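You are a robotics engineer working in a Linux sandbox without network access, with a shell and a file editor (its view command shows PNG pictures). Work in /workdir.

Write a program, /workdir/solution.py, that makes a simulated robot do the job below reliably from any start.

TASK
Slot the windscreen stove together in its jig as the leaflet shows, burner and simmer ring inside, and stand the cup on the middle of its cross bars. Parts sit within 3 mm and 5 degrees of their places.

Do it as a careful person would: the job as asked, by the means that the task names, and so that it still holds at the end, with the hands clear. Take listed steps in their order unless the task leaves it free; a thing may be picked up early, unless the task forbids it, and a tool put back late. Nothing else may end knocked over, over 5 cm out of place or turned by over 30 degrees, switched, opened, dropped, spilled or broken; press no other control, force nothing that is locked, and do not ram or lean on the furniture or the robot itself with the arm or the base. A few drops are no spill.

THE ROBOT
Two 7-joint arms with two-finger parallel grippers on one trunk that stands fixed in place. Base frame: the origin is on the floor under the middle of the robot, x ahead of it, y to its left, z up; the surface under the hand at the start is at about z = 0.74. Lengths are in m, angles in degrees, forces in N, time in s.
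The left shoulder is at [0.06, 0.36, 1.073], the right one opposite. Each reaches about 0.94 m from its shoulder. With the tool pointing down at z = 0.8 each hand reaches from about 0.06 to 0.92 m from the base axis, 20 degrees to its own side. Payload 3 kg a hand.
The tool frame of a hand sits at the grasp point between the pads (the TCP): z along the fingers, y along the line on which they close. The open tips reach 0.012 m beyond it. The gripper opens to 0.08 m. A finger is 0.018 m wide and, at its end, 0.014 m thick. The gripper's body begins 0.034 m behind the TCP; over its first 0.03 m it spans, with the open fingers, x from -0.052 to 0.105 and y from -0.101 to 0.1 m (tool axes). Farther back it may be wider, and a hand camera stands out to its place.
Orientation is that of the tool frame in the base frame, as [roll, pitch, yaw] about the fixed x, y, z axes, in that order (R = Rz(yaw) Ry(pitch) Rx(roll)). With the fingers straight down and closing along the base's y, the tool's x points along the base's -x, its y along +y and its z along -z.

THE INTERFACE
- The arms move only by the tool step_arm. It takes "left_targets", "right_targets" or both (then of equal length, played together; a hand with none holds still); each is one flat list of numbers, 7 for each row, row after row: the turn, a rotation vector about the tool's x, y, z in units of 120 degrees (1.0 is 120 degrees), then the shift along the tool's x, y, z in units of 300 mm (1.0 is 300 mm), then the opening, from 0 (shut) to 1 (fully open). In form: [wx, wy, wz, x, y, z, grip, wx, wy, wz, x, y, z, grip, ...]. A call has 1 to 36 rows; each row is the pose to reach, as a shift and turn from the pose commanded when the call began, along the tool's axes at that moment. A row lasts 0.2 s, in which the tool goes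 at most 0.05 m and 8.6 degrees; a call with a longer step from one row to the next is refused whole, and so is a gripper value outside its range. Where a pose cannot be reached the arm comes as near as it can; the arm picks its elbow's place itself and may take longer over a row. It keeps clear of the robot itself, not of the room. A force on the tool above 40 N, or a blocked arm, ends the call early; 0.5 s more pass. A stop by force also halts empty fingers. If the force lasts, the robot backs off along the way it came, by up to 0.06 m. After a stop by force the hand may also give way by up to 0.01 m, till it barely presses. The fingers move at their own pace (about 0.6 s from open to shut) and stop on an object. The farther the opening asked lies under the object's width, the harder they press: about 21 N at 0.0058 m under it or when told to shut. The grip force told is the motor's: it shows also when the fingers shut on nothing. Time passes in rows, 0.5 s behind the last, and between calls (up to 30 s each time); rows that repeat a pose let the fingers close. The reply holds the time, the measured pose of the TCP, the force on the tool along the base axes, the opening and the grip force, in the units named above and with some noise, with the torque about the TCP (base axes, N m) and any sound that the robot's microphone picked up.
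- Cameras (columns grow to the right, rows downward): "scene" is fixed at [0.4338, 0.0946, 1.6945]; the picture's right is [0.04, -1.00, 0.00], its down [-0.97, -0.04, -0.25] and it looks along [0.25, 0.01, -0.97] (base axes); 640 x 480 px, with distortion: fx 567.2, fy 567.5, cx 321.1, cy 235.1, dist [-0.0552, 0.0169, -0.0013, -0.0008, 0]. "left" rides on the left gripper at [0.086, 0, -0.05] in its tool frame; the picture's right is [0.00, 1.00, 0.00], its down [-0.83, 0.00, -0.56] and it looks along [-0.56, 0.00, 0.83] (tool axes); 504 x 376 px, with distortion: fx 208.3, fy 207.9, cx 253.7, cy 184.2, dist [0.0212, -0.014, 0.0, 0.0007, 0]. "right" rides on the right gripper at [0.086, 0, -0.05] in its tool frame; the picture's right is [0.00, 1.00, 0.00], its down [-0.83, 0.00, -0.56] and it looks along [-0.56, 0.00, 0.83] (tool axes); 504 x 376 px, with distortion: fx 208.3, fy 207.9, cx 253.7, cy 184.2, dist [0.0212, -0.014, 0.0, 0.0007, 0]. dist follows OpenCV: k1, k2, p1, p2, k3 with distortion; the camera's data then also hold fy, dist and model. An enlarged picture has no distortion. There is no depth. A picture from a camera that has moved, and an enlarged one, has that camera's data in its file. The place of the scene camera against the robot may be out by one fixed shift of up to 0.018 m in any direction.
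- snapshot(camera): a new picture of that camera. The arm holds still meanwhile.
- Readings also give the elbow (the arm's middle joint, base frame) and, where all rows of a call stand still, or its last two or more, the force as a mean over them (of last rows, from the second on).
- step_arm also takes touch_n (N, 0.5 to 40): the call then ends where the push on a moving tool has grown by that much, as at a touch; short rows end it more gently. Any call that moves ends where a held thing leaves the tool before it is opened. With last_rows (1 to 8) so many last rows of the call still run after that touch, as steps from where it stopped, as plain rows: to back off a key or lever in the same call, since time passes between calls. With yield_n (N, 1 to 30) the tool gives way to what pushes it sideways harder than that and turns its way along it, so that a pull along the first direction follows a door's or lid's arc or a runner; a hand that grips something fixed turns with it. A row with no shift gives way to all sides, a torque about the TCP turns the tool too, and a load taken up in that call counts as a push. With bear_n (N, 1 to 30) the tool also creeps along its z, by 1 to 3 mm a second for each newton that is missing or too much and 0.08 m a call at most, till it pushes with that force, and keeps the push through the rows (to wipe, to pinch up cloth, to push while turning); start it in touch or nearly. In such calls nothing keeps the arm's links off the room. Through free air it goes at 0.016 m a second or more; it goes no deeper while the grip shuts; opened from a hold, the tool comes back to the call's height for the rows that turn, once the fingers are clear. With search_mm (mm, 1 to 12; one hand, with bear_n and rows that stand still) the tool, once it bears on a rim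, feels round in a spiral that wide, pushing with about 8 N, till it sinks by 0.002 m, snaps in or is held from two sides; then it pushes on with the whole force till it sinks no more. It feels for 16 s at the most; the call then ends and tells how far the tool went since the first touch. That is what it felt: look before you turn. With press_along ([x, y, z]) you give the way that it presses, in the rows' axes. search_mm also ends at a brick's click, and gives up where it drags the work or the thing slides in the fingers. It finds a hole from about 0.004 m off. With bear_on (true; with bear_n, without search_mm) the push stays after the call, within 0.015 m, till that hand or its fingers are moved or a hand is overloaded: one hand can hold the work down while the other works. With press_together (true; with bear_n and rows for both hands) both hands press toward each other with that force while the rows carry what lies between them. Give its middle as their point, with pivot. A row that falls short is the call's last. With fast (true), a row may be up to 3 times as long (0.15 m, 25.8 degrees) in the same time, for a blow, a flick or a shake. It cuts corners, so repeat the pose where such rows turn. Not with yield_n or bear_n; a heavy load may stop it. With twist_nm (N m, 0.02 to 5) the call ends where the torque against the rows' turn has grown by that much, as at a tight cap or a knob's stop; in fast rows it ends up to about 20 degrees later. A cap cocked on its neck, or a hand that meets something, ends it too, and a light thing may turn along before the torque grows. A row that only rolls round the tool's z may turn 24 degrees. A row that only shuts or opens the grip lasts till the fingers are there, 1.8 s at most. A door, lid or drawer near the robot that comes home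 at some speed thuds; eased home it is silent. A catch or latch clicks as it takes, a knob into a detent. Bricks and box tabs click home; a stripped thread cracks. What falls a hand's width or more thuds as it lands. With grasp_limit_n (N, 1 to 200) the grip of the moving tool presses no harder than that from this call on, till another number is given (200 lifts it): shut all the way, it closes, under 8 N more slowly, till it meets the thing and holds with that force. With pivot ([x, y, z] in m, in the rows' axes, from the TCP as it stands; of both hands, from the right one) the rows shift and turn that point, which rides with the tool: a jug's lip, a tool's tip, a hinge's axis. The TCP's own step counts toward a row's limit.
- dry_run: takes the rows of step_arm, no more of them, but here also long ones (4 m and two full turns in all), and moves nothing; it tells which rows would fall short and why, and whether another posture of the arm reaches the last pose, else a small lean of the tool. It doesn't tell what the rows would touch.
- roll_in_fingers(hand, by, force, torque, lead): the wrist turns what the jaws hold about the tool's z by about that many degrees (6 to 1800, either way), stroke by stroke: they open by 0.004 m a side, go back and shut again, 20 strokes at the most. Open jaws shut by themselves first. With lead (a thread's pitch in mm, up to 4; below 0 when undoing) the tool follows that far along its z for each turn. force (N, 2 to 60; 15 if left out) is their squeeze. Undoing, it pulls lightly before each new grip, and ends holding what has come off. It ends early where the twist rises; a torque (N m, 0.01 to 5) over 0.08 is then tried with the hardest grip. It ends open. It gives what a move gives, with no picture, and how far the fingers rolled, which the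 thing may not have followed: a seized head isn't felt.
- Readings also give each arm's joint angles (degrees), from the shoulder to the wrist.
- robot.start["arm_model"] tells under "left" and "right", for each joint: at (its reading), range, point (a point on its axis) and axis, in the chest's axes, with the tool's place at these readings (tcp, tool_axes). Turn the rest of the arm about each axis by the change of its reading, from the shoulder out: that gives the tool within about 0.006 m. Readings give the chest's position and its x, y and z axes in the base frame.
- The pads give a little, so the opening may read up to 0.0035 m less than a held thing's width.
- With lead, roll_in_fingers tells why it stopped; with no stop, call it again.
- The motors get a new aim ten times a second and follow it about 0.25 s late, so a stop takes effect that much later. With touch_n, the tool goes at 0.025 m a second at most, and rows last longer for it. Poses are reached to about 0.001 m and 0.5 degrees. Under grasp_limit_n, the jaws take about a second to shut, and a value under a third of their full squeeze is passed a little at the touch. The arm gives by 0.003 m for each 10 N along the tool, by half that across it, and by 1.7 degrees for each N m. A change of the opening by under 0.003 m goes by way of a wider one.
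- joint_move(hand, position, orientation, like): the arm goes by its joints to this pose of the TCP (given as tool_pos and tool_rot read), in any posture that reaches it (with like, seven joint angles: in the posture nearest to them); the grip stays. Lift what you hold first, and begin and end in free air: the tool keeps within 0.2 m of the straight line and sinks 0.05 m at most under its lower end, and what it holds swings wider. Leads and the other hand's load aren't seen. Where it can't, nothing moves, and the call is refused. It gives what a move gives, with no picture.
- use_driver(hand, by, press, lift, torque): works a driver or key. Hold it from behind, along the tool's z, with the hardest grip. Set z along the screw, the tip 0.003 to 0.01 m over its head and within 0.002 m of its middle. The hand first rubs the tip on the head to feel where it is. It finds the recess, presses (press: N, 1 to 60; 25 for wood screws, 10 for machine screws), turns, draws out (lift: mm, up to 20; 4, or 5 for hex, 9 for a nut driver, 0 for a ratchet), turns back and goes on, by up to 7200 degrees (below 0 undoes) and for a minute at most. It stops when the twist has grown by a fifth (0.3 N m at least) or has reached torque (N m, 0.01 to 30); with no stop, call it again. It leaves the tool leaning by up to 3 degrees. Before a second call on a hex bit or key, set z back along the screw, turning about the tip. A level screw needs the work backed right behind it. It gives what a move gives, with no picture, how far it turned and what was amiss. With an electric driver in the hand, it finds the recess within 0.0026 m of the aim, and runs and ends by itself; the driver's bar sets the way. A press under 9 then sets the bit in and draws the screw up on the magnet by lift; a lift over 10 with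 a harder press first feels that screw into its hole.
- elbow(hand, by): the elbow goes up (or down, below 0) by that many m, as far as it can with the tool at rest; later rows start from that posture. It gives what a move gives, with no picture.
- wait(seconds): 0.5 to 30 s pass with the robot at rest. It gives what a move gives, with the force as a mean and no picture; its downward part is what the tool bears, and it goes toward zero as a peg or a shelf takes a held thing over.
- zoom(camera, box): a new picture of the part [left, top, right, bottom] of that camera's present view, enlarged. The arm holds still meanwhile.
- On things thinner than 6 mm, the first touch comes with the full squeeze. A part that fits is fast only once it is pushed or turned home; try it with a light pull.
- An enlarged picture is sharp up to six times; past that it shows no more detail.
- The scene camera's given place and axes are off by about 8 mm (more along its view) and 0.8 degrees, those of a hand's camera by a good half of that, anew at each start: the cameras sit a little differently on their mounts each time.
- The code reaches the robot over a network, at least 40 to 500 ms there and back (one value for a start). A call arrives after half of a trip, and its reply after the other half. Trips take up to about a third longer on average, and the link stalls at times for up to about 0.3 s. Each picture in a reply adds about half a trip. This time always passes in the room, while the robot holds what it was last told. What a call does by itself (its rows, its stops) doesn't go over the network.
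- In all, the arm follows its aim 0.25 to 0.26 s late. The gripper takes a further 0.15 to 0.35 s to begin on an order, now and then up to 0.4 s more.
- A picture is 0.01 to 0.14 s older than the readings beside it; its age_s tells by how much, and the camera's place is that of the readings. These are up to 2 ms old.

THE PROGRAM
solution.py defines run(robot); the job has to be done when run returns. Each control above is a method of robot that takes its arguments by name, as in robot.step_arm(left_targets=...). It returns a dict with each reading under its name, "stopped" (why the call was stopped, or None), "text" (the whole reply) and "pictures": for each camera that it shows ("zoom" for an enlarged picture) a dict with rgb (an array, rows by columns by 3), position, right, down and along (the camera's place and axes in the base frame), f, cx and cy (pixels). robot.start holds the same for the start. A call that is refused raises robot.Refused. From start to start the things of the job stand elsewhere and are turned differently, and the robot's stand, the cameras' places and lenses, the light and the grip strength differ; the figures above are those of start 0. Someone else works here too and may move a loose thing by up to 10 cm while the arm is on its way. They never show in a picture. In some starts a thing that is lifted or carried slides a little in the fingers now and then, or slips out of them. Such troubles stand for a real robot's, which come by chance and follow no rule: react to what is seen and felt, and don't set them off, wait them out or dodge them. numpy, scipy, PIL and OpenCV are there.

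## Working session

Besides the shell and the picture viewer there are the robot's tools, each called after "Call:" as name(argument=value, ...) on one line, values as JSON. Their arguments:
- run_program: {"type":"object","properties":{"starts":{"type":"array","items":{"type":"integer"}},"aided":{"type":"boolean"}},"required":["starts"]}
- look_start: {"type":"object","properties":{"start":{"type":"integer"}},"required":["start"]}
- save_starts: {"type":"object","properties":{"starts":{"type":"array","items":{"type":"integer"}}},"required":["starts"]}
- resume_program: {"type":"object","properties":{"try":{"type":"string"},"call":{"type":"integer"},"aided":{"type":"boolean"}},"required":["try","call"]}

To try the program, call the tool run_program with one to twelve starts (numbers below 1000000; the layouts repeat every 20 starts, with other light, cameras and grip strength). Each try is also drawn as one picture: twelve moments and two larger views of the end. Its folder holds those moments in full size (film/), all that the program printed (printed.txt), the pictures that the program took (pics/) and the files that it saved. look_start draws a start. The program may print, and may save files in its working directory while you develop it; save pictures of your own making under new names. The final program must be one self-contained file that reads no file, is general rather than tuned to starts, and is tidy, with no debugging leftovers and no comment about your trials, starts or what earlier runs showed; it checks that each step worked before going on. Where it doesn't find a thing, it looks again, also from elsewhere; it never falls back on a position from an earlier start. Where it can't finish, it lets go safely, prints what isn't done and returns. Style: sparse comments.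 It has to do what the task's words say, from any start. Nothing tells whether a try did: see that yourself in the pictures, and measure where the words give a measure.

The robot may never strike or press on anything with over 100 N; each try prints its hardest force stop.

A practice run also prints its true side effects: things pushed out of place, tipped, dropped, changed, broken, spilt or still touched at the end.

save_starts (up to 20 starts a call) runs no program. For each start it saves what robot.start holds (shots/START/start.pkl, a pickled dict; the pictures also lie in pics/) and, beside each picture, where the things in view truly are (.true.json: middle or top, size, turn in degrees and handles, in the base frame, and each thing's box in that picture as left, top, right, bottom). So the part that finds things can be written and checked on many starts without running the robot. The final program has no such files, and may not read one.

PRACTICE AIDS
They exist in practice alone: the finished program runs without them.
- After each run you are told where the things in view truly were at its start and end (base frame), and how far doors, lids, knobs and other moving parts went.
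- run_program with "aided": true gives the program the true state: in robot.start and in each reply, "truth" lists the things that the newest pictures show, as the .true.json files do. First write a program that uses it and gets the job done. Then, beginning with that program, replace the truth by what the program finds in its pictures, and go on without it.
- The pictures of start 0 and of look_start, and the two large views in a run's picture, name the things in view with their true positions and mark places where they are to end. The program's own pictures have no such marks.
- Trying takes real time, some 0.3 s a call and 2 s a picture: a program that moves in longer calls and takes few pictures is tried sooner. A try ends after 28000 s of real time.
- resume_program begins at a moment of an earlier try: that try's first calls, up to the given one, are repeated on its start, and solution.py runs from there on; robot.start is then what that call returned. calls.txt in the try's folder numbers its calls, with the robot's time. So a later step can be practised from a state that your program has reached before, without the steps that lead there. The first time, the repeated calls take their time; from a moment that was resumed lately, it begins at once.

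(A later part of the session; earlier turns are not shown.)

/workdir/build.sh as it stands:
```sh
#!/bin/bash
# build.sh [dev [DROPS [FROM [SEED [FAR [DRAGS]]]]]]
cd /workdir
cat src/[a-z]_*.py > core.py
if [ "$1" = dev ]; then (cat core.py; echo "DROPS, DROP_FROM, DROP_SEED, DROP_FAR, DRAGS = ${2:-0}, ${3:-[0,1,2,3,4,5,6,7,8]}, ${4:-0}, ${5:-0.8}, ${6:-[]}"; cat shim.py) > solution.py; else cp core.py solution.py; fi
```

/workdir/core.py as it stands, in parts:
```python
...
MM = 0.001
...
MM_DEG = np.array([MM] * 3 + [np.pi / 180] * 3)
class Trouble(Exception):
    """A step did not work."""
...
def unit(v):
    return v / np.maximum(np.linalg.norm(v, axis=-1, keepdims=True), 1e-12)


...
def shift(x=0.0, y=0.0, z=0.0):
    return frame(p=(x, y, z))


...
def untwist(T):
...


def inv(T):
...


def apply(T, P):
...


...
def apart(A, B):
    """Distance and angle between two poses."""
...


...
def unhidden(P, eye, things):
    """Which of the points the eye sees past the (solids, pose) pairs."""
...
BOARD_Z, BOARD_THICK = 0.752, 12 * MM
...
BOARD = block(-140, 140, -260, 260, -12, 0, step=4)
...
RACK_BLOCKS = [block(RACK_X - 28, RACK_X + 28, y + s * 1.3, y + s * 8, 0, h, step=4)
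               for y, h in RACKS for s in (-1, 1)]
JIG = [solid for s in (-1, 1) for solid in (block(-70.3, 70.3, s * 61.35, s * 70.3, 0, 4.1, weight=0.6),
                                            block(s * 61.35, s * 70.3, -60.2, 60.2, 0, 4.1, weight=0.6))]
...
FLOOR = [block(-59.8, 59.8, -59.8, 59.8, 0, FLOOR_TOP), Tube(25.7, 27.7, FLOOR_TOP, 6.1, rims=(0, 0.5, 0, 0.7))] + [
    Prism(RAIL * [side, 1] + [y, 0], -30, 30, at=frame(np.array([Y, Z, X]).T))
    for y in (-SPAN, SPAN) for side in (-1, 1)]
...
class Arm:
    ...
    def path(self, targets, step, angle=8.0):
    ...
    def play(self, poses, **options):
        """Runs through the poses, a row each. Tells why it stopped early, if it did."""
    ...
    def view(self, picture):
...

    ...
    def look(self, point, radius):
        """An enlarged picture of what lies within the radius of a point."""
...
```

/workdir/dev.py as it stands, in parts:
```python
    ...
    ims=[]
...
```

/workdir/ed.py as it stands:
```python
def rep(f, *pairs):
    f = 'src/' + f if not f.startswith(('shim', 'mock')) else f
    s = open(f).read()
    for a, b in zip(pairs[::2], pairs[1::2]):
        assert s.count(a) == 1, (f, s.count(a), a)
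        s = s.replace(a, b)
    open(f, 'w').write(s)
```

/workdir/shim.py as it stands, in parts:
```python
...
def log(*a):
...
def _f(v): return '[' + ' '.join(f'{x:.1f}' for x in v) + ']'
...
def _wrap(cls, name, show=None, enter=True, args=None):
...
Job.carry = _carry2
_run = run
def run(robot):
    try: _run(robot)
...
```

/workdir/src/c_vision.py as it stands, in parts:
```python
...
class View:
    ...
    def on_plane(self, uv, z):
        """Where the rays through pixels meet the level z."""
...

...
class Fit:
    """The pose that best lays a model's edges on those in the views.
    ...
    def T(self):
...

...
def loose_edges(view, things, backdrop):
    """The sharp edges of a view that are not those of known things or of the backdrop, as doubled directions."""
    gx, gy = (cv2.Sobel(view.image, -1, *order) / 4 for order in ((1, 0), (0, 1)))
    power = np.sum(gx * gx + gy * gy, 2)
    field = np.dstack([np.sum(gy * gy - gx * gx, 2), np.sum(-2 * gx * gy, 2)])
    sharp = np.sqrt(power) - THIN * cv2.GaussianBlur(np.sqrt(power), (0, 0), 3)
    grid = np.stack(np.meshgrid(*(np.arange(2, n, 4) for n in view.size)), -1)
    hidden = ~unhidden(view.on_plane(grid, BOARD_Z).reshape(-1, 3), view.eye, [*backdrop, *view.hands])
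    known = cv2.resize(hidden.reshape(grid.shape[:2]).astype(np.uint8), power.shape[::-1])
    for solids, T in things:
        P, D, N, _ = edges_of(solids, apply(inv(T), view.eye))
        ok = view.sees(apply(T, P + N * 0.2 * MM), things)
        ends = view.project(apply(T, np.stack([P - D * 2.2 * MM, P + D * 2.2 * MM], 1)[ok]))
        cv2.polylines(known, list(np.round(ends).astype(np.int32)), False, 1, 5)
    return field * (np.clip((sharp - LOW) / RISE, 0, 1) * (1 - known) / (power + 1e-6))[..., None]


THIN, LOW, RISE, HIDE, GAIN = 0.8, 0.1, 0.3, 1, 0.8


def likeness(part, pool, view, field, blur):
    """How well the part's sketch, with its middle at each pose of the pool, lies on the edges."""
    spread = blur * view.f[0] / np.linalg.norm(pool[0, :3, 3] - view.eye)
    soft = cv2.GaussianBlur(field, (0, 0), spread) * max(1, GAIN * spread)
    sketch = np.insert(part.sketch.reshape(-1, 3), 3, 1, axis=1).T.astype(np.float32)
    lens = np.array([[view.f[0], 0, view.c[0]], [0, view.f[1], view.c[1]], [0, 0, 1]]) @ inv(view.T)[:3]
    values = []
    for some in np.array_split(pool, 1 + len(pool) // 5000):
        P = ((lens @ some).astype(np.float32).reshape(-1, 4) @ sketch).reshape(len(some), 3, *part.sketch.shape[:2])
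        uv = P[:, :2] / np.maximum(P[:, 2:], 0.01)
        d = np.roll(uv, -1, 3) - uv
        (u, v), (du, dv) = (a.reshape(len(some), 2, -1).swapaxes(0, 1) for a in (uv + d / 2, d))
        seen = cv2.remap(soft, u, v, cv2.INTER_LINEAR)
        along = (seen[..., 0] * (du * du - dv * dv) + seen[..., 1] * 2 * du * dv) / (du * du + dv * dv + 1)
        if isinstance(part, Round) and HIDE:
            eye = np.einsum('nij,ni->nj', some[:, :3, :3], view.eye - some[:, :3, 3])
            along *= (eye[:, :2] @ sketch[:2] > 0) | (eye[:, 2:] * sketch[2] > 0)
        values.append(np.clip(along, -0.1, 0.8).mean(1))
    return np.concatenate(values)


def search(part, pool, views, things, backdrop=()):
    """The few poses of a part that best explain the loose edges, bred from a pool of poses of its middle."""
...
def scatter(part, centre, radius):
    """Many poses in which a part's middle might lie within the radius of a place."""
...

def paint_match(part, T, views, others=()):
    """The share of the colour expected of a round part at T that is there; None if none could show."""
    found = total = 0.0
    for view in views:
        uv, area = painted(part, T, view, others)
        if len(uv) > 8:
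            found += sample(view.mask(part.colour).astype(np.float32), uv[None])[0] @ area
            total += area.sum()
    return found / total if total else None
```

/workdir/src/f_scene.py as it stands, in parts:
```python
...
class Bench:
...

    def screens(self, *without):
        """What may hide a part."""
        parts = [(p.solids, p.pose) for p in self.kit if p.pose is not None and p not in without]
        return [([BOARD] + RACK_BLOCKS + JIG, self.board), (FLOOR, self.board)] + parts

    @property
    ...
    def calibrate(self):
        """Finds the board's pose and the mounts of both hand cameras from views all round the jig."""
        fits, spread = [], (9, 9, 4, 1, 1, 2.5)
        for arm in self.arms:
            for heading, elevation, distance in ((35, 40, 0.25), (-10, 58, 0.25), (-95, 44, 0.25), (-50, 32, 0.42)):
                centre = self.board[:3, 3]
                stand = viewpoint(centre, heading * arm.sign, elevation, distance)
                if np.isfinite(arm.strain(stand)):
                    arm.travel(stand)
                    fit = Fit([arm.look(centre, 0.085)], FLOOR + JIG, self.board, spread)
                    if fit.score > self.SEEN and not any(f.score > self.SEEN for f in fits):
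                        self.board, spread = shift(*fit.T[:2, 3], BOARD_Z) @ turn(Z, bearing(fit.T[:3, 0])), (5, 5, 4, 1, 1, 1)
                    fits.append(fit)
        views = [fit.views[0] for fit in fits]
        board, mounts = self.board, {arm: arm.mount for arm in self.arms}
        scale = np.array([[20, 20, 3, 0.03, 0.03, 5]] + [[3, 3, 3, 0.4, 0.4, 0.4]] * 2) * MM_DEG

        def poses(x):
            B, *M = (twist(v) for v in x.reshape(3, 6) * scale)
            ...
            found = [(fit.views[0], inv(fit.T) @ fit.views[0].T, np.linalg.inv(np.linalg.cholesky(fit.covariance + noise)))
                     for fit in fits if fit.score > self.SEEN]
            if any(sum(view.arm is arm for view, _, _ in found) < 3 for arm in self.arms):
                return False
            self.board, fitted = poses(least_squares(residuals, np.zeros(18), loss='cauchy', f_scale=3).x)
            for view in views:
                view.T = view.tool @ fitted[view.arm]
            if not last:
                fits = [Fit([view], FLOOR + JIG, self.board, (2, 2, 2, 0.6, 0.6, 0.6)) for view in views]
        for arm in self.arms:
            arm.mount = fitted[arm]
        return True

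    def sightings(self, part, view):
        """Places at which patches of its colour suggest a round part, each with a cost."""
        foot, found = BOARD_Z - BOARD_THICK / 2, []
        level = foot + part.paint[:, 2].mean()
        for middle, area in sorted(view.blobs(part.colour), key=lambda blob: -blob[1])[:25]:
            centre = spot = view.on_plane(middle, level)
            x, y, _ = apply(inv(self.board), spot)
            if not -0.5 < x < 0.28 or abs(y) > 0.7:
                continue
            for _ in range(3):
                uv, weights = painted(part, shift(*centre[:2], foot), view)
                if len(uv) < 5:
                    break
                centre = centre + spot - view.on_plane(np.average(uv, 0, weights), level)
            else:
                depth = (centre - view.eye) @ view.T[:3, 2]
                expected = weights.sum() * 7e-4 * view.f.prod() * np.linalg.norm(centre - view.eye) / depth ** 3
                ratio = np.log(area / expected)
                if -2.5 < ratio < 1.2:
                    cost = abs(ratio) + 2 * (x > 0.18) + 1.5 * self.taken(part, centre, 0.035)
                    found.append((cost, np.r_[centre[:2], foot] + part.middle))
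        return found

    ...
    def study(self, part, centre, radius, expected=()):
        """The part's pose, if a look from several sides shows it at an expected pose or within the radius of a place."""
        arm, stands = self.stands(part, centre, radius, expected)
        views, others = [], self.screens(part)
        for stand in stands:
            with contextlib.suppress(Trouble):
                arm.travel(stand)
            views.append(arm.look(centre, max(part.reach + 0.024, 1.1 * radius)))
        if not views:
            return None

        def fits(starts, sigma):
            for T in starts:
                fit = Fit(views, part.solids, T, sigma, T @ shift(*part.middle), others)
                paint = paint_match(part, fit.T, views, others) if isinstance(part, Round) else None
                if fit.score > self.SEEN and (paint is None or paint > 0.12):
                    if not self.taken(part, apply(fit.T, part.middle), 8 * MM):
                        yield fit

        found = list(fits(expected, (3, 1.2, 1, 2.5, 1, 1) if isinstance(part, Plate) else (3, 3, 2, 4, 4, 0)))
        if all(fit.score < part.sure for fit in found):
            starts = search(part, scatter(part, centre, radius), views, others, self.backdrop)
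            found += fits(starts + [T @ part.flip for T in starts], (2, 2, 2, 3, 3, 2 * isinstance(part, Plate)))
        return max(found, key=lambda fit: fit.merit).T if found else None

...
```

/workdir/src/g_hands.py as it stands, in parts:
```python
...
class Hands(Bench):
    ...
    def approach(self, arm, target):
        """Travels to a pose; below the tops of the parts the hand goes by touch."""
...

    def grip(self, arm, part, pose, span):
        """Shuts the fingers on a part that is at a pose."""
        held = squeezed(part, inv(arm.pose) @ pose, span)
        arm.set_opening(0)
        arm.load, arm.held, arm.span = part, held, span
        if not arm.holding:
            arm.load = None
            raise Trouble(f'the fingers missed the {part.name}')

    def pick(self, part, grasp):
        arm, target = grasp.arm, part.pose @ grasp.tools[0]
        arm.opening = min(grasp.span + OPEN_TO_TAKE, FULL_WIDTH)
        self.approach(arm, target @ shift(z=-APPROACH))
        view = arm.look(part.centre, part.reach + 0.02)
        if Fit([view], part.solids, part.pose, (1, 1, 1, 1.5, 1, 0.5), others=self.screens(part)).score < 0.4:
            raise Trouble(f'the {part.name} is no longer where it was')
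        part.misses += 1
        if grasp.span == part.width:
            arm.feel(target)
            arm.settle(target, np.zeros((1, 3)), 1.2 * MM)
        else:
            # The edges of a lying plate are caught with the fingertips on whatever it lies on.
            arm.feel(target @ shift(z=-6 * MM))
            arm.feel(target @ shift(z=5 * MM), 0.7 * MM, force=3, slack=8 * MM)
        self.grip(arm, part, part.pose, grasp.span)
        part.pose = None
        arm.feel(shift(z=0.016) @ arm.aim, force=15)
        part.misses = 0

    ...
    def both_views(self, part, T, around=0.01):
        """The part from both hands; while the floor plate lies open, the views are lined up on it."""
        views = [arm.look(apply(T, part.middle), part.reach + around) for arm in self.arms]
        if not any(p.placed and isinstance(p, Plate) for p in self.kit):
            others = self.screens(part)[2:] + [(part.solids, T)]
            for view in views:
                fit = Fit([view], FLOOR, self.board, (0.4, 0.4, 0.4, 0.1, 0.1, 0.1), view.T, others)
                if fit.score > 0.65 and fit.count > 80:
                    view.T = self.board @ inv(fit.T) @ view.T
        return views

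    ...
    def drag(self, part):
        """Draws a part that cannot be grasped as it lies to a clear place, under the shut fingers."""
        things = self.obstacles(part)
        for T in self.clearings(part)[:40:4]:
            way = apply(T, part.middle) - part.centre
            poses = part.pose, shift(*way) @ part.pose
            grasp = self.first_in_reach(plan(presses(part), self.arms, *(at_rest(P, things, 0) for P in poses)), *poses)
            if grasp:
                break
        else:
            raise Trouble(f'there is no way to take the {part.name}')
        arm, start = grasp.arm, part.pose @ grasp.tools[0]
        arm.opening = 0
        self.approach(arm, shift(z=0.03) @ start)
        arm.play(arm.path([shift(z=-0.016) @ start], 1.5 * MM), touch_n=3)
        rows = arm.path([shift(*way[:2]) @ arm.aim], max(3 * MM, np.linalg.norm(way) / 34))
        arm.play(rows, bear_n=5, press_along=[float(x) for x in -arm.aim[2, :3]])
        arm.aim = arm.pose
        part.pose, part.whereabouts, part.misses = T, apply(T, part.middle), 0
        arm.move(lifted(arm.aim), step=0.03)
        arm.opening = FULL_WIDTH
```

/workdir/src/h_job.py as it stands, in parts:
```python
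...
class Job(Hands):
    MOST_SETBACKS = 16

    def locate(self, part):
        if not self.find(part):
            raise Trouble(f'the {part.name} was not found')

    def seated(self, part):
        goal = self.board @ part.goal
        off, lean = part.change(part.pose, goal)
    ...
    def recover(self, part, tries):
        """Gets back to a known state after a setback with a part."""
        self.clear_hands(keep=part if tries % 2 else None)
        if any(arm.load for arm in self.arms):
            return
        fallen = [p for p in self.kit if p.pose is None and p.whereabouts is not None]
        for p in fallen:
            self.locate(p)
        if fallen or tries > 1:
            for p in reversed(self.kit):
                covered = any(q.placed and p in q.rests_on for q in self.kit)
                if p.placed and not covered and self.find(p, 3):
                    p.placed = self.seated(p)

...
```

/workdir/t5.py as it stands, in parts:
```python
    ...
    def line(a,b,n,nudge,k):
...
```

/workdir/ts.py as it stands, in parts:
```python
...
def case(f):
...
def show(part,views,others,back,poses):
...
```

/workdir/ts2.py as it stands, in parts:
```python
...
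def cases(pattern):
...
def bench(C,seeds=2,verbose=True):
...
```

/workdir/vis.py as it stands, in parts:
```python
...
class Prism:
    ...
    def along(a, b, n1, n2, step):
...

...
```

```bash
cd /workdir; python - <<'E'
from ed import rep
rep('c_vision.py',
"sharp = np.sqrt(power) - THIN * cv2", "sharp = np.sqrt(power) - 0.8 * cv2",
"np.clip((sharp - LOW) / RISE, 0, 1)", "np.clip((sharp - 0.1) / 0.3, 0, 1)",
"THIN, LOW, RISE, HIDE, GAIN = 0.8, 0.1, 0.3, 1, 0.8\n\n\n", "EDGEON = [0.3, 0.3]\n\n\n",
"max(1, GAIN * spread)", "max(1, 0.8 * spread)",
"""        if isinstance(part, Round) and HIDE:
            eye = np.einsum('nij,ni->nj', some[:, :3, :3], view.eye - some[:, :3, 3])
            along *= (eye[:, :2] @ sketch[:2] > 0) | (eye[:, 2:] * sketch[2] > 0)
        values.append(np.clip(along, -0.1, 0.8).mean(1))
""",
"""        eye = unit(np.einsum('nij,ni->nj', some[:, :3, :3], view.eye - some[:, :3, 3]))
        if isinstance(part, Round):
            shown = (eye[:, :2] @ sketch[:2] > 0) | (eye[:, 2:] * sketch[2] > 0)
        else:
            # Seen edge-on, a plate would fit any one line.
            shown = np.interp(np.abs(eye[:, 1:2]), [0, EDGEON[1]], [EDGEON[0], 1])
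        values.append(np.mean(np.clip(along, -0.1, 0.8) * shown, 1))
""",
"""    hidden = ~unhidden(view.on_plane(grid, BOARD_Z).reshape(-1, 3), view.eye, [*backdrop, *view.hands])""",
"""    hidden = ~unhidden(view.on_plane(grid, BOARD_Z - BOARD_THICK).reshape(-1, 3), view.eye, [*backdrop, *view.hands])""")
E
./build.sh
cat > tp.py <<'E'
"""plate search benchmark against logged truth"""
from ts import *
import re
def truth_cases(pattern):
    out=[]
    for run in sorted(glob.glob(pattern)):
        last={}; moved=False
        for l in open(run+'/log.txt'):
            m=re.search(r'TRUTH (.*?) \[(.*?)\] (\d+) (\S+)',l)
            if m:
                if 'floor' in m[1]: moved=True
                last.setdefault(m[1],[]).append((np.array(m[2].split(),float),int(m[3]),float(m[4])))
            if 'FORCED' in l: last={}; armed=True
            m=re.search(r'search (\d+) (.*?) (\d+) ',l)
            if m and int(m[3])>100000 and locals().get('armed') and not moved:
                key=[k for k in last if k.split()[-2:]==m[2].split()[-2:] and ('bar' not in k or k==m[2])]
                if key: out.append((f'{run}/s{int(m[1]):03d}.pkl',last[key[0]][-1])); armed=False
        armed=False
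    return out
def run(C,back_fn,seeds=2,fit=False):
    bad=0;n=0
    for f,(c,tilt,yaw) in C:
        d,part,views,others,back=case(f); B=d['board']; res=[]
        for s in range(seeds):
            off=np.random.default_rng(s).normal(size=3)*[.02,.02,0]*(s>0)
            found=core.search(part,core.scatter(part,d['centre']+off,.15),views,others,back_fn(B,back))
            e=[np.linalg.norm(apply(inv(B)@T,part.middle)/MM-c) for T in found]; n+=1; bad+=min(e)>6
            res.append(np.round(e).astype(int).tolist())
            if fit and s==0:
                res.append([f'{Fit(views,part.solids,T,(2,2,2,3,3,2),T@shift(*part.middle),others).score:.2f}' for T in found])
        print(f[5:],part.name,c,tilt,res,flush=True)
    print('bad',bad,'of',n)
if __name__=='__main__':
    C=truth_cases('runs/019_*')
    for e,wide in eval(sys.argv[1]):
        core.EDGEON[:]=e; print(e,wide)
        run(C,lambda B,back:[(back[0][0],B@shift(-wide))],fit=True)
E
OMP_NUM_THREADS=1 python tp.py "[((.3,.3),0)]" > tmp/o1 & OMP_NUM_THREADS=1 python tp.py "[((.3,.3),.022)]" > tmp/o2; wait; cat tmp/o1 tmp/o2
```

```text
(0.3, 0.3) 0
019_start23/s004.pkl second side wall [ 36.2 171.9  13.5] 90 [[1], ['0.99'], [1]]
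019_start31/s005.pkl brass cross bar [-38.9 -68.4   5.4] 90 [[1, 2], ['0.89', '0.90'], [2, 1]]
019_start32/s006.pkl first side wall [29.9 51.  26.1] 45 [[2], ['0.53'], [2]]
019_start33/s004.pkl red cross bar [  58.9 -220.2   11.9] 0 [[1, 2], ['0.78', '0.78'], [1]]
019_start34/s005.pkl red cross bar [  61.8 -220.9   11.5] 7 [[0], ['0.69'], [0]]
019_start36/s005.pkl first side wall [ 59.9 121.1  32.1] 3 [[2], ['0.81'], [2]]
bad 0 of 12
(0.3, 0.3) 0.022
019_start23/s004.pkl second side wall [ 36.2 171.9  13.5] 90 [[1], ['0.99'], [1]]
019_start31/s005.pkl brass cross bar [-38.9 -68.4   5.4] 90 [[2, 2], ['0.93', '0.92'], [2, 1]]
019_start32/s006.pkl first side wall [29.9 51.  26.1] 45 [[2], ['0.88'], [2]]
019_start33/s004.pkl red cross bar [  58.9 -220.2   11.9] 0 [[1], ['0.76'], [1]]
019_start34/s005.pkl red cross bar [  61.8 -220.9   11.5] 7 [[0], ['0.69'], [0]]
019_start36/s005.pkl first side wall [ 59.9 121.1  32.1] 3 [[2], ['0.86'], [2]]
bad 0 of 12
```

```bash
cd /workdir; python - <<'E'
from ed import rep
rep('c_vision.py',
"EDGEON = [0.3, 0.3]\n\n\n", "",
"[0, EDGEON[1]], [EDGEON[0], 1])", "[0, 0.3], [0.3, 1])",
'''def paint_match(part, T, views, others=()):
    """The share of the colour expected of a round part at T that is there; None if none could show."""
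    found = total = 0.0
''','''def plausible(part, T, views, others=()):
    """Whether the views show the face of a plate at T, or some of the colour that a round part should show there."""
    if isinstance(part, Plate):
        return any(abs(unit(view.eye - T[:3, 3]) @ T[:3, 1]) > 0.25 for view in views)
    found = total = 0.0
''',
"    return found / total if total else None\n", "    return found >= 0.12 * total\n")
rep('f_scene.py',
'''                paint = paint_match(part, fit.T, views, others) if isinstance(part, Round) else None
                if fit.score > self.SEEN and (paint is None or paint > 0.12):
''','''                if fit.score > self.SEEN and plausible(part, fit.T, views, others):
''',
'''                    fit = Fit([arm.look(centre, 0.085)], FLOOR + JIG, self.board, spread)
''','''                    fit = Fit([arm.look(centre, 0.085)], FLOOR + JIG, self.board, spread, others=others)
''',
"        fits, spread = [], (9, 9, 4, 1, 1, 2.5)\n", "        fits, spread, others = [], (9, 9, 4, 1, 1, 2.5), self.parts()\n",
"self.board, (2, 2, 2, 0.6, 0.6, 0.6)) for view", "self.board, (2, 2, 2, 0.6, 0.6, 0.6), others=others) for view",
'''    def screens(self, *without):
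        """What may hide a part."""
        parts = [(p.solids, p.pose) for p in self.kit if p.pose is not None and p not in without]
        return [([BOARD] + RACK_BLOCKS + JIG, self.board), (FLOOR, self.board)] + parts
''','''    def parts(self, *without):
        return [(p.solids, p.pose) for p in self.kit if p.pose is not None and p not in without]

    def screens(self, *without):
        """What may hide a part."""
        return [([BOARD] + RACK_BLOCKS + JIG, self.board), (FLOOR, self.board)] + self.parts(*without)
''',
'''    def sightings(self''','''    def follow_board(self):
        """Should the board have been pushed, finds it anew and moves what is known to be on it along."""
        views = [arm.look(self.board[:3, 3], 0.25) for arm in self.arms]
        fit = Fit(views, [BOARD] + JIG + FLOOR, self.board, (14, 14, 1, 0.1, 0.1, 4), others=self.parts() + self.backdrop)
        if fit.score > self.SEEN and np.any(np.greater(apart(fit.T, self.board), (2.5 * MM, 1.2))):
            self.board, before = fit.T, self.board
            for part in self.kit:
                if part.pose is not None and np.all(np.abs(apply(inv(before), part.centre))[:2] < BOARD.hi[:2]):
                    part.pose = self.board @ inv(before) @ part.pose
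            self.calibrate()

    def sightings(self''')
rep('g_hands.py',
'''    def grip(self''','''    def confirm(self, arm, part):
        """Makes sure from close by that a part is where it was found."""
        view = arm.look(part.centre, part.reach + 0.02)
        if Fit([view], part.solids, part.pose, (1, 1, 1, 1.5, 1, 0.5), others=self.screens(part)).score < 0.4:
            raise Trouble(f'the {part.name} is no longer where it was')

    def grip(self''',
'''        view = arm.look(part.centre, part.reach + 0.02)
        if Fit([view], part.solids, part.pose, (1, 1, 1, 1.5, 1, 0.5), others=self.screens(part)).score < 0.4:
            raise Trouble(f'the {part.name} is no longer where it was')
        part.misses += 1
''','''        self.confirm(arm, part)
        part.misses += 1
''',
"others = self.screens(part)[2:] + [(part.solids, T)]", "others = self.parts(part) + [(part.solids, T)]",
'''        self.approach(arm, shift(z=0.03) @ start)
        arm.play(arm.path([shift(z=-0.016) @ start], 1.5 * MM), touch_n=3)
''','''        self.approach(arm, shift(z=0.03) @ start)
        self.confirm(arm, part)
        arm.play(arm.path([shift(z=-0.016) @ start], 1.5 * MM), touch_n=2.5)
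''',
"        arm.play(rows, bear_n=5, press_along", "        # A harder press could draw the loose board along.\n        arm.play(rows, bear_n=3, press_along")
rep('h_job.py',
"        fallen = [p for p", "        self.follow_board()\n        fallen = [p for p",
"MOST_SETBACKS = 16", "MOST_SETBACKS = 14")
rep('shim.py',
"_run = run\n", '''_recover = Job.recover
def _recover2(self, *a):
    if time.time() - _S['t0'] > 2400: raise RuntimeError('time cap')
    return _recover(self, *a)
Job.recover = _recover2
_wrap(Job, 'follow_board', lambda s, r: _f(untwist(s.board) / MM_DEG), False)
_run = run
''')
E
./build.sh; grep -n "paint_match" *.py | grep -v -E "^(core|solution|good)" | head; cat > tmp/t.py <<'E'
import sys; sys.path.insert(0,'/workdir')
from ts2 import *
C=cases('runs/017_*/s*.pkl'); print(len(C)); bench(C,seeds=1)
E
OMP_NUM_THREADS=1 python tmp/t.py; grep -c . runs/020_start42/calls.txt; cat runs/020_start42/printed.txt
```

```text
mock.py:89:core.Fit = FakeFit; core.paint_match = lambda *a, **k: 1.0
41
bad 1 of 41 median [0.99 1.29] p90 [1.7  3.27] 0.6s [('017_start2/s003.pkl', 'burner', [21.0, 32.0])]
394
```

View /workdir/runs/020_start42/film.png

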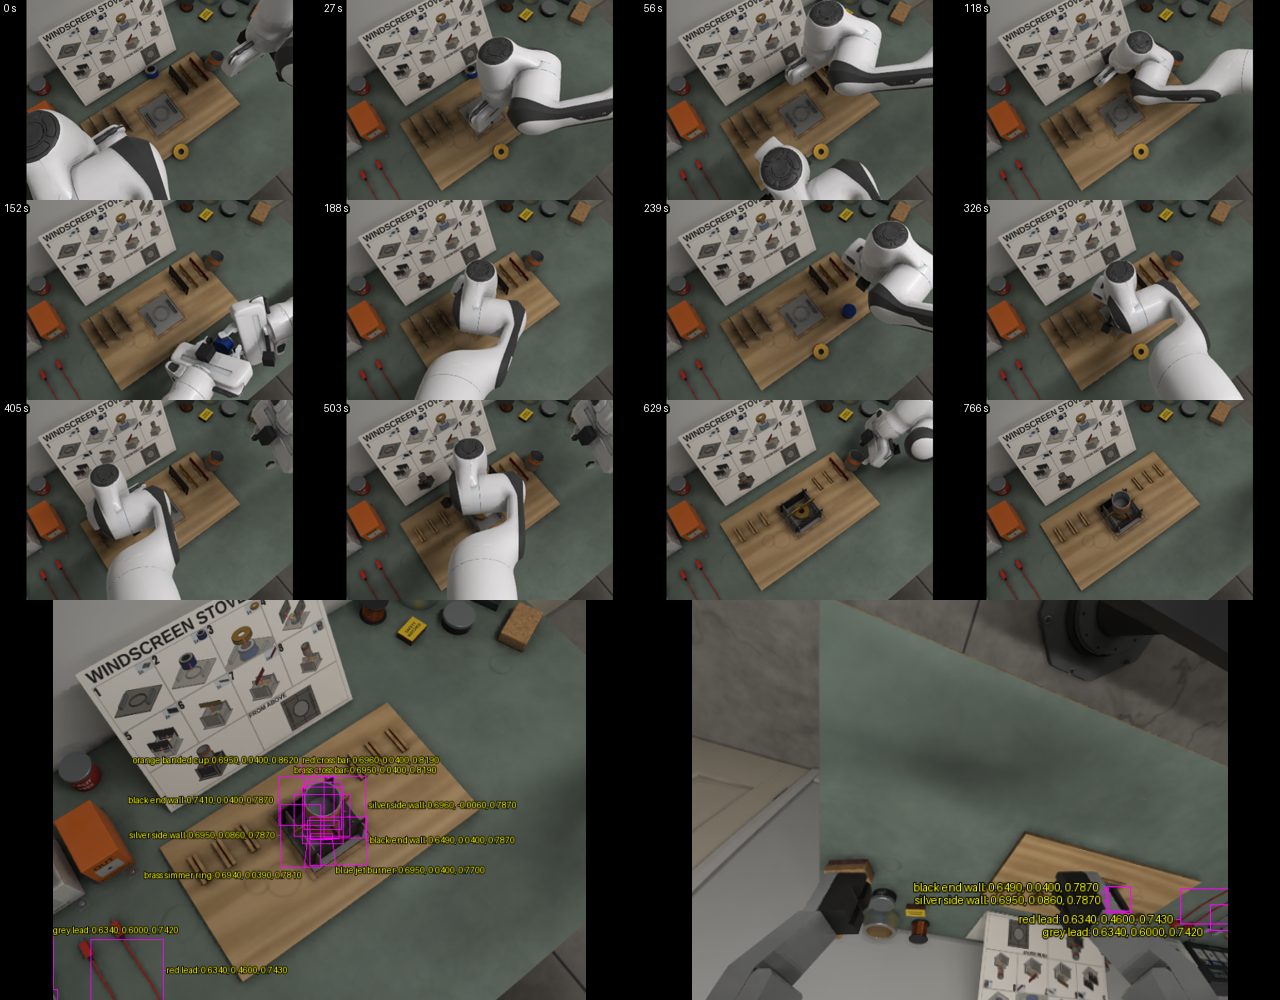

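```bash
cd /workdir; sed -i 's/core.paint_match = lambda \*a, \*\*k: 1.0/core.plausible = lambda *a, **k: True/' mock.py; sed -n '18,62p' runs/017_start2/log.txt | cut -c1-200; python ts.py runs/017_start2/s003.pkl; sed -n '20,130p' runs/020_start42/calls.txt | cut -c1-110 | awk 'NR%1==0' | head -5
```

```text
[ 26]  fit26 study 0.40 m-75 0.59/292 0.21/317 d [0.9 2.0 1.4 -1.6 5.0 0.0] mid [-146.3 25.8 4.7 140.7 74.0 43.3]
[ 26]  fit27 study 0.40 m-71 0.59/292 0.23/316 d [-0.2 -2.2 1.4 2.6 -1.6 0.0] mid [-146.3 25.8 4.7 -98.8 114.6 -29.8]
[ 26]  fit28 study 0.40 m-72 0.59/292 0.22/317 d [1.1 2.0 1.6 -2.1 4.9 0.0] mid [-146.3 25.8 4.8 139.6 75.2 42.7]
[ 26] study -> [-149.4 25.3 3.5 22.8 -11.7 -123.3]
[ 26] build_in burner t 48.1 real 65
[ 26]  study burner [154.5 -76.5 8.6] 0.035 0 t 48.1 real 65
[ 30]   search 3 burner 32250 0.5s
[ 30]   fit29 study 0.77 m109 0.74/280 0.76/278 d [0.7 1.1 0.4 8.2 -7.2 0.0] mid [156.0 -68.0 10.5 26.1 7.4 148.3]
[ 30]   fit30 study 0.75 m98 0.74/280 0.75/279 d [0.7 1.1 1.2 6.7 -6.3 0.0] mid [156.1 -68.0 10.5 26.3 7.0 150.3]
[ 30]   fit31 study 0.35 m-83 0.55/229 0.18/259 d [-1.2 0.2 -0.8 -0.2 -0.0 0.0] mid [157.1 -51.2 -6.4 -60.5 25.7 -153.6]
[ 30]   fit32 study 0.36 m-77 0.55/234 0.19/260 d [2.1 0.2 -0.6 0.4 -0.5 0.0] mid [157.5 -45.5 -5.9 43.2 23.5 85.5]
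[ 30]   fit33 study 0.70 m31 0.80/195 0.57/202 d [-1.7 1.4 0.7 -6.0 -3.9 0.0] mid [154.9 -67.7 9.7 168.3 -44.9 -23.7]
[ 30]   fit34 study 0.69 m30 0.80/196 0.57/201 d [-1.7 1.3 -0.1 -4.8 -2.9 0.0] mid [154.9 -67.7 9.6 169.1 -41.9 -23.8]
[ 30]   fit35 study 0.33 m-34 0.37/137 0.24/163 d [-0.1 2.2 -0.6 -1.9 2.8 0.0] mid [157.4 -53.7 -5.3 -153.2 -19.1 55.5]
[ 30]   fit36 study 0.37 m-27 0.39/125 0.31/161 d [3.0 -0.3 0.4 -1.9 1.9 0.0] mid [157.7 -50.5 -7.1 105.8 -102.8 -52.3]
[ 30]  study -> [156.0 -68.0 10.5 26.1 7.4 148.3]
[ 32]  choose -> right h193 lean 25 span 48 n2 tip [0.0 0.0 -13.6] z [-0.5 -0.5 -0.7] cost 12.2
[ 35]  fit37 pick 0.98 m93 0.97/216 d [0.2 -0.6 -1.4 0.2 0.6 0.0] mid [155.5 -67.3 9.2 25.4 7.9 148.4]
[ 37]     TRUTH blue jet burner [155.8 -68.3 9.6] 20 -85.0
[ 37]  grip -> right width 47.1 of 48.0
[ 38]     TRUTH blue jet burner [155.8 -68.3 24.6] 20 -85.0
[ 39]     TRUTH blue jet burner [155.8 -68.3 23.6] 20 -85.0
[ 39]  suits -> True
[ 40]     TRUTH blue jet burner [0.9 -0.1 45.6] 1 -161.0
[ 44]  fit38 measure 0.98 m91 0.98/202 d [-2.4 -0.3 4.3 -0.0 0.2 -0.1] mid [1.0 -0.3 45.3 -0.1 0.2 75.1]
[ 45]     TRUTH blue jet burner [-0.1 -1.1 27.6] 1 -161.0
[ 47]  step_arm right 11 {'touch_n': 6} F [-0.5, -2.0, 3.5] w 0.047 t 91.3 []
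[ 47]     TRUTH blue jet burner [-1.1 -0.1 17.6] 0 -161.0
[ 47]  lower -> gap -0.46 off [0.2 0.9 -0.5 0.0 0.1 0.0]
[ 52]  fit39 inspect 0.88 m150 0.93/246 0.73/216 d [-0.1 0.2 0.7 0.3 -0.1 0.0] mid [-1.1 0.4 18.2 0.3 0.3 75.0]
[ 52] build_in simmer ring t 96.3 real 135
[ 52]  study simmer ring [-149.4 25.3 3.5] 0.035 1 t 96.3 real 135
[ 57]   fit40 study 0.87 m172 0.90/284 0.81/297 d [0.1 -0.2 0.4 -0.7 -0.3 0.0] mid [-149.8 25.3 3.8 22.1 -11.1 -123.3]
[ 57]  study -> [-149.8 25.3 3.8 22.1 -11.1 -123.3]
[ 58]  choose -> left h-5 lean 20 span 54 n2 tip [0.0 0.0 -9.5] z [0.0 0.0 -1.0] cost 1.5
[ 61]  fit41 pick 0.62 m17 0.62/280 d [0.1 0.1 0.0 0.2 -0.3 0.0] mid [-149.8 25.2 3.8 22.0 -11.5 -123.4]
[ 63]     TRUTH brass simmer ring [-150.0 25.1 2.6] 20 0.0
[ 63]  grip -> left width 53.3 of 54.0
[ 64]     TRUTH brass simmer ring [-148.0 26.1 18.6] 20 0.0
[ 65]  suits -> True
[ 66]     TRUTH brass simmer ring [0.9 -1.1 64.6] 0 -70.0
[ 70]  fit42 measure 0.91 m164 0.90/263 0.91/214 d [-0.8 -0.0 0.6 0.3 0.1 -0.0] mid [1.7 -1.6 64.9 0.5 0.1 165.4]
[ 71]     TRUTH brass simmer ring [-2.1 0.9 42.6] 0 -70.0
[ 72]     TRUTH brass simmer ring [-1.1 0.9 42.6] 0 -70.0
[ 73]     TRUTH blue jet burner [-1.1 0.9 17.6] 0 -160.0
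20 39.5 s zoom
21 43.0 s step_arm
22 43.2 s zoom
23 47.7 s step_arm
24 47.9 s zoom
```

View /workdir/tmp/a.png

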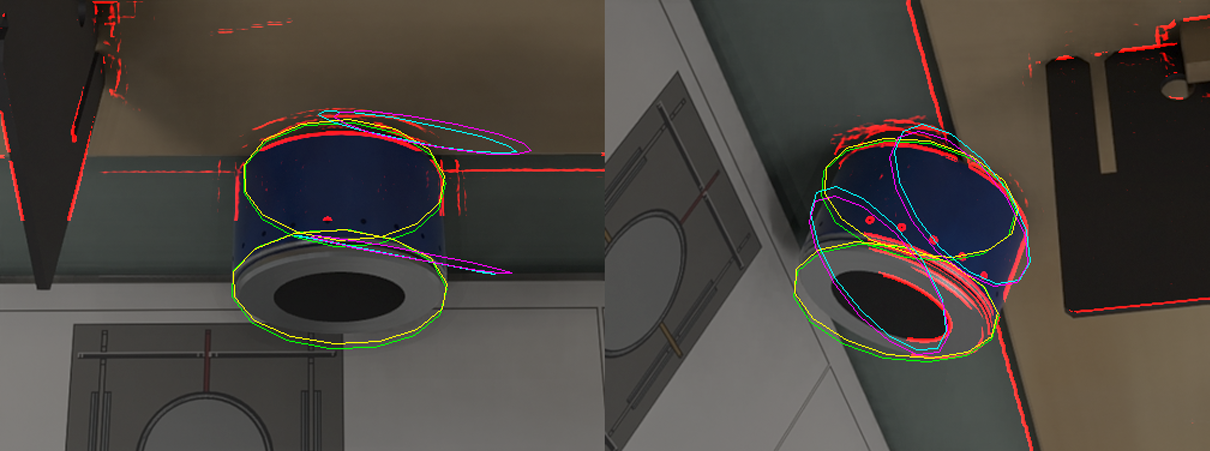

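```bash
cd /workdir; cat > tmp/t.py <<'E'
import sys; sys.path.insert(0,'/workdir')
from ts2 import *
C=[c for c in cases('runs/019_*/s00[1-4].pkl') if isinstance(c[1],Round)]+cases('runs/017_*/s*.pkl'); print(len(C))
if sys.argv[1]=='1': C=[c[:4]+([],)+c[5:] for c in C]
bench(C,seeds=2)
E
OMP_NUM_THREADS=1 python tmp/t.py 1 > tmp/o1;  OMP_NUM_THREADS=1 python tmp/t.py 0 > tmp/o2 & OMP_NUM_THREADS=1 python - <<'E'
from tp import *
run(truth_cases('runs/019_*'),lambda B,back:[],fit=True)
E
wait; cat tmp/o1 tmp/o2
```

```text
019_start23/s004.pkl second side wall [ 36.2 171.9  13.5] 90 [[1], ['0.99'], [1]]
019_start31/s005.pkl brass cross bar [-38.9 -68.4   5.4] 90 [[1, 1], ['0.94', '0.93'], [2, 1]]
019_start32/s006.pkl first side wall [29.9 51.  26.1] 45 [[173, 173], ['0.38', '0.39'], [173, 173]]
019_start33/s004.pkl red cross bar [  58.9 -220.2   11.9] 0 [[161, 167, 167, 160], ['0.55', '0.69', '0.70', '0.58'], [161, 168, 167, 159]]
019_start34/s005.pkl red cross bar [  61.8 -220.9   11.5] 7 [[156, 161, 163], ['0.70', '0.68', '0.70'], [154, 153, 150]]
019_start36/s005.pkl first side wall [ 59.9 121.1  32.1] 3 [[143, 142], ['0.46', '0.46'], [143, 142]]
bad 8 of 12
67
bad 0 of 134 median [0.87 1.48] p90 [1.68 3.25] 0.5s []
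67
bad 2 of 134 median [0.97 1.39] p90 [1.77 3.46] 0.5s [('017_start2/s003.pkl', 'burner', [21.0, 32.0]), ('017_start2/s003.pkl', 'burner', [13.0, 34.0])]
```

```bash
cd /workdir; python - <<'E'
from ed import rep
rep('f_scene.py',
'''            starts = search(part, scatter(part, centre, radius), views, others, self.backdrop)
            found += fits(starts + [T @ part.flip for T in starts], (2, 2, 2, 3, 3, 2 * isinstance(part, Plate)))
''','''            backdrop = self.backdrop if plate or radius > self.NEAR else []
            starts = search(part, scatter(part, centre, radius), views, others, backdrop)
            found += fits(starts + [T @ part.flip for T in starts], (2, 2, 2, 3, 3, 2 * plate))
''',
"(3, 1.2, 1, 2.5, 1, 1) if isinstance(part, Plate) else", "(3, 1.2, 1, 2.5, 1, 1) if plate else",
"        views, others = [], self.screens(part)\n", "        views, others, plate = [], self.screens(part), isinstance(part, Plate)\n")
E
./build.sh dev 1 "[0,1,2,3,4,5,6,7,8]" 5 1.0; python -c "import core"
```

```text
(no output)
```

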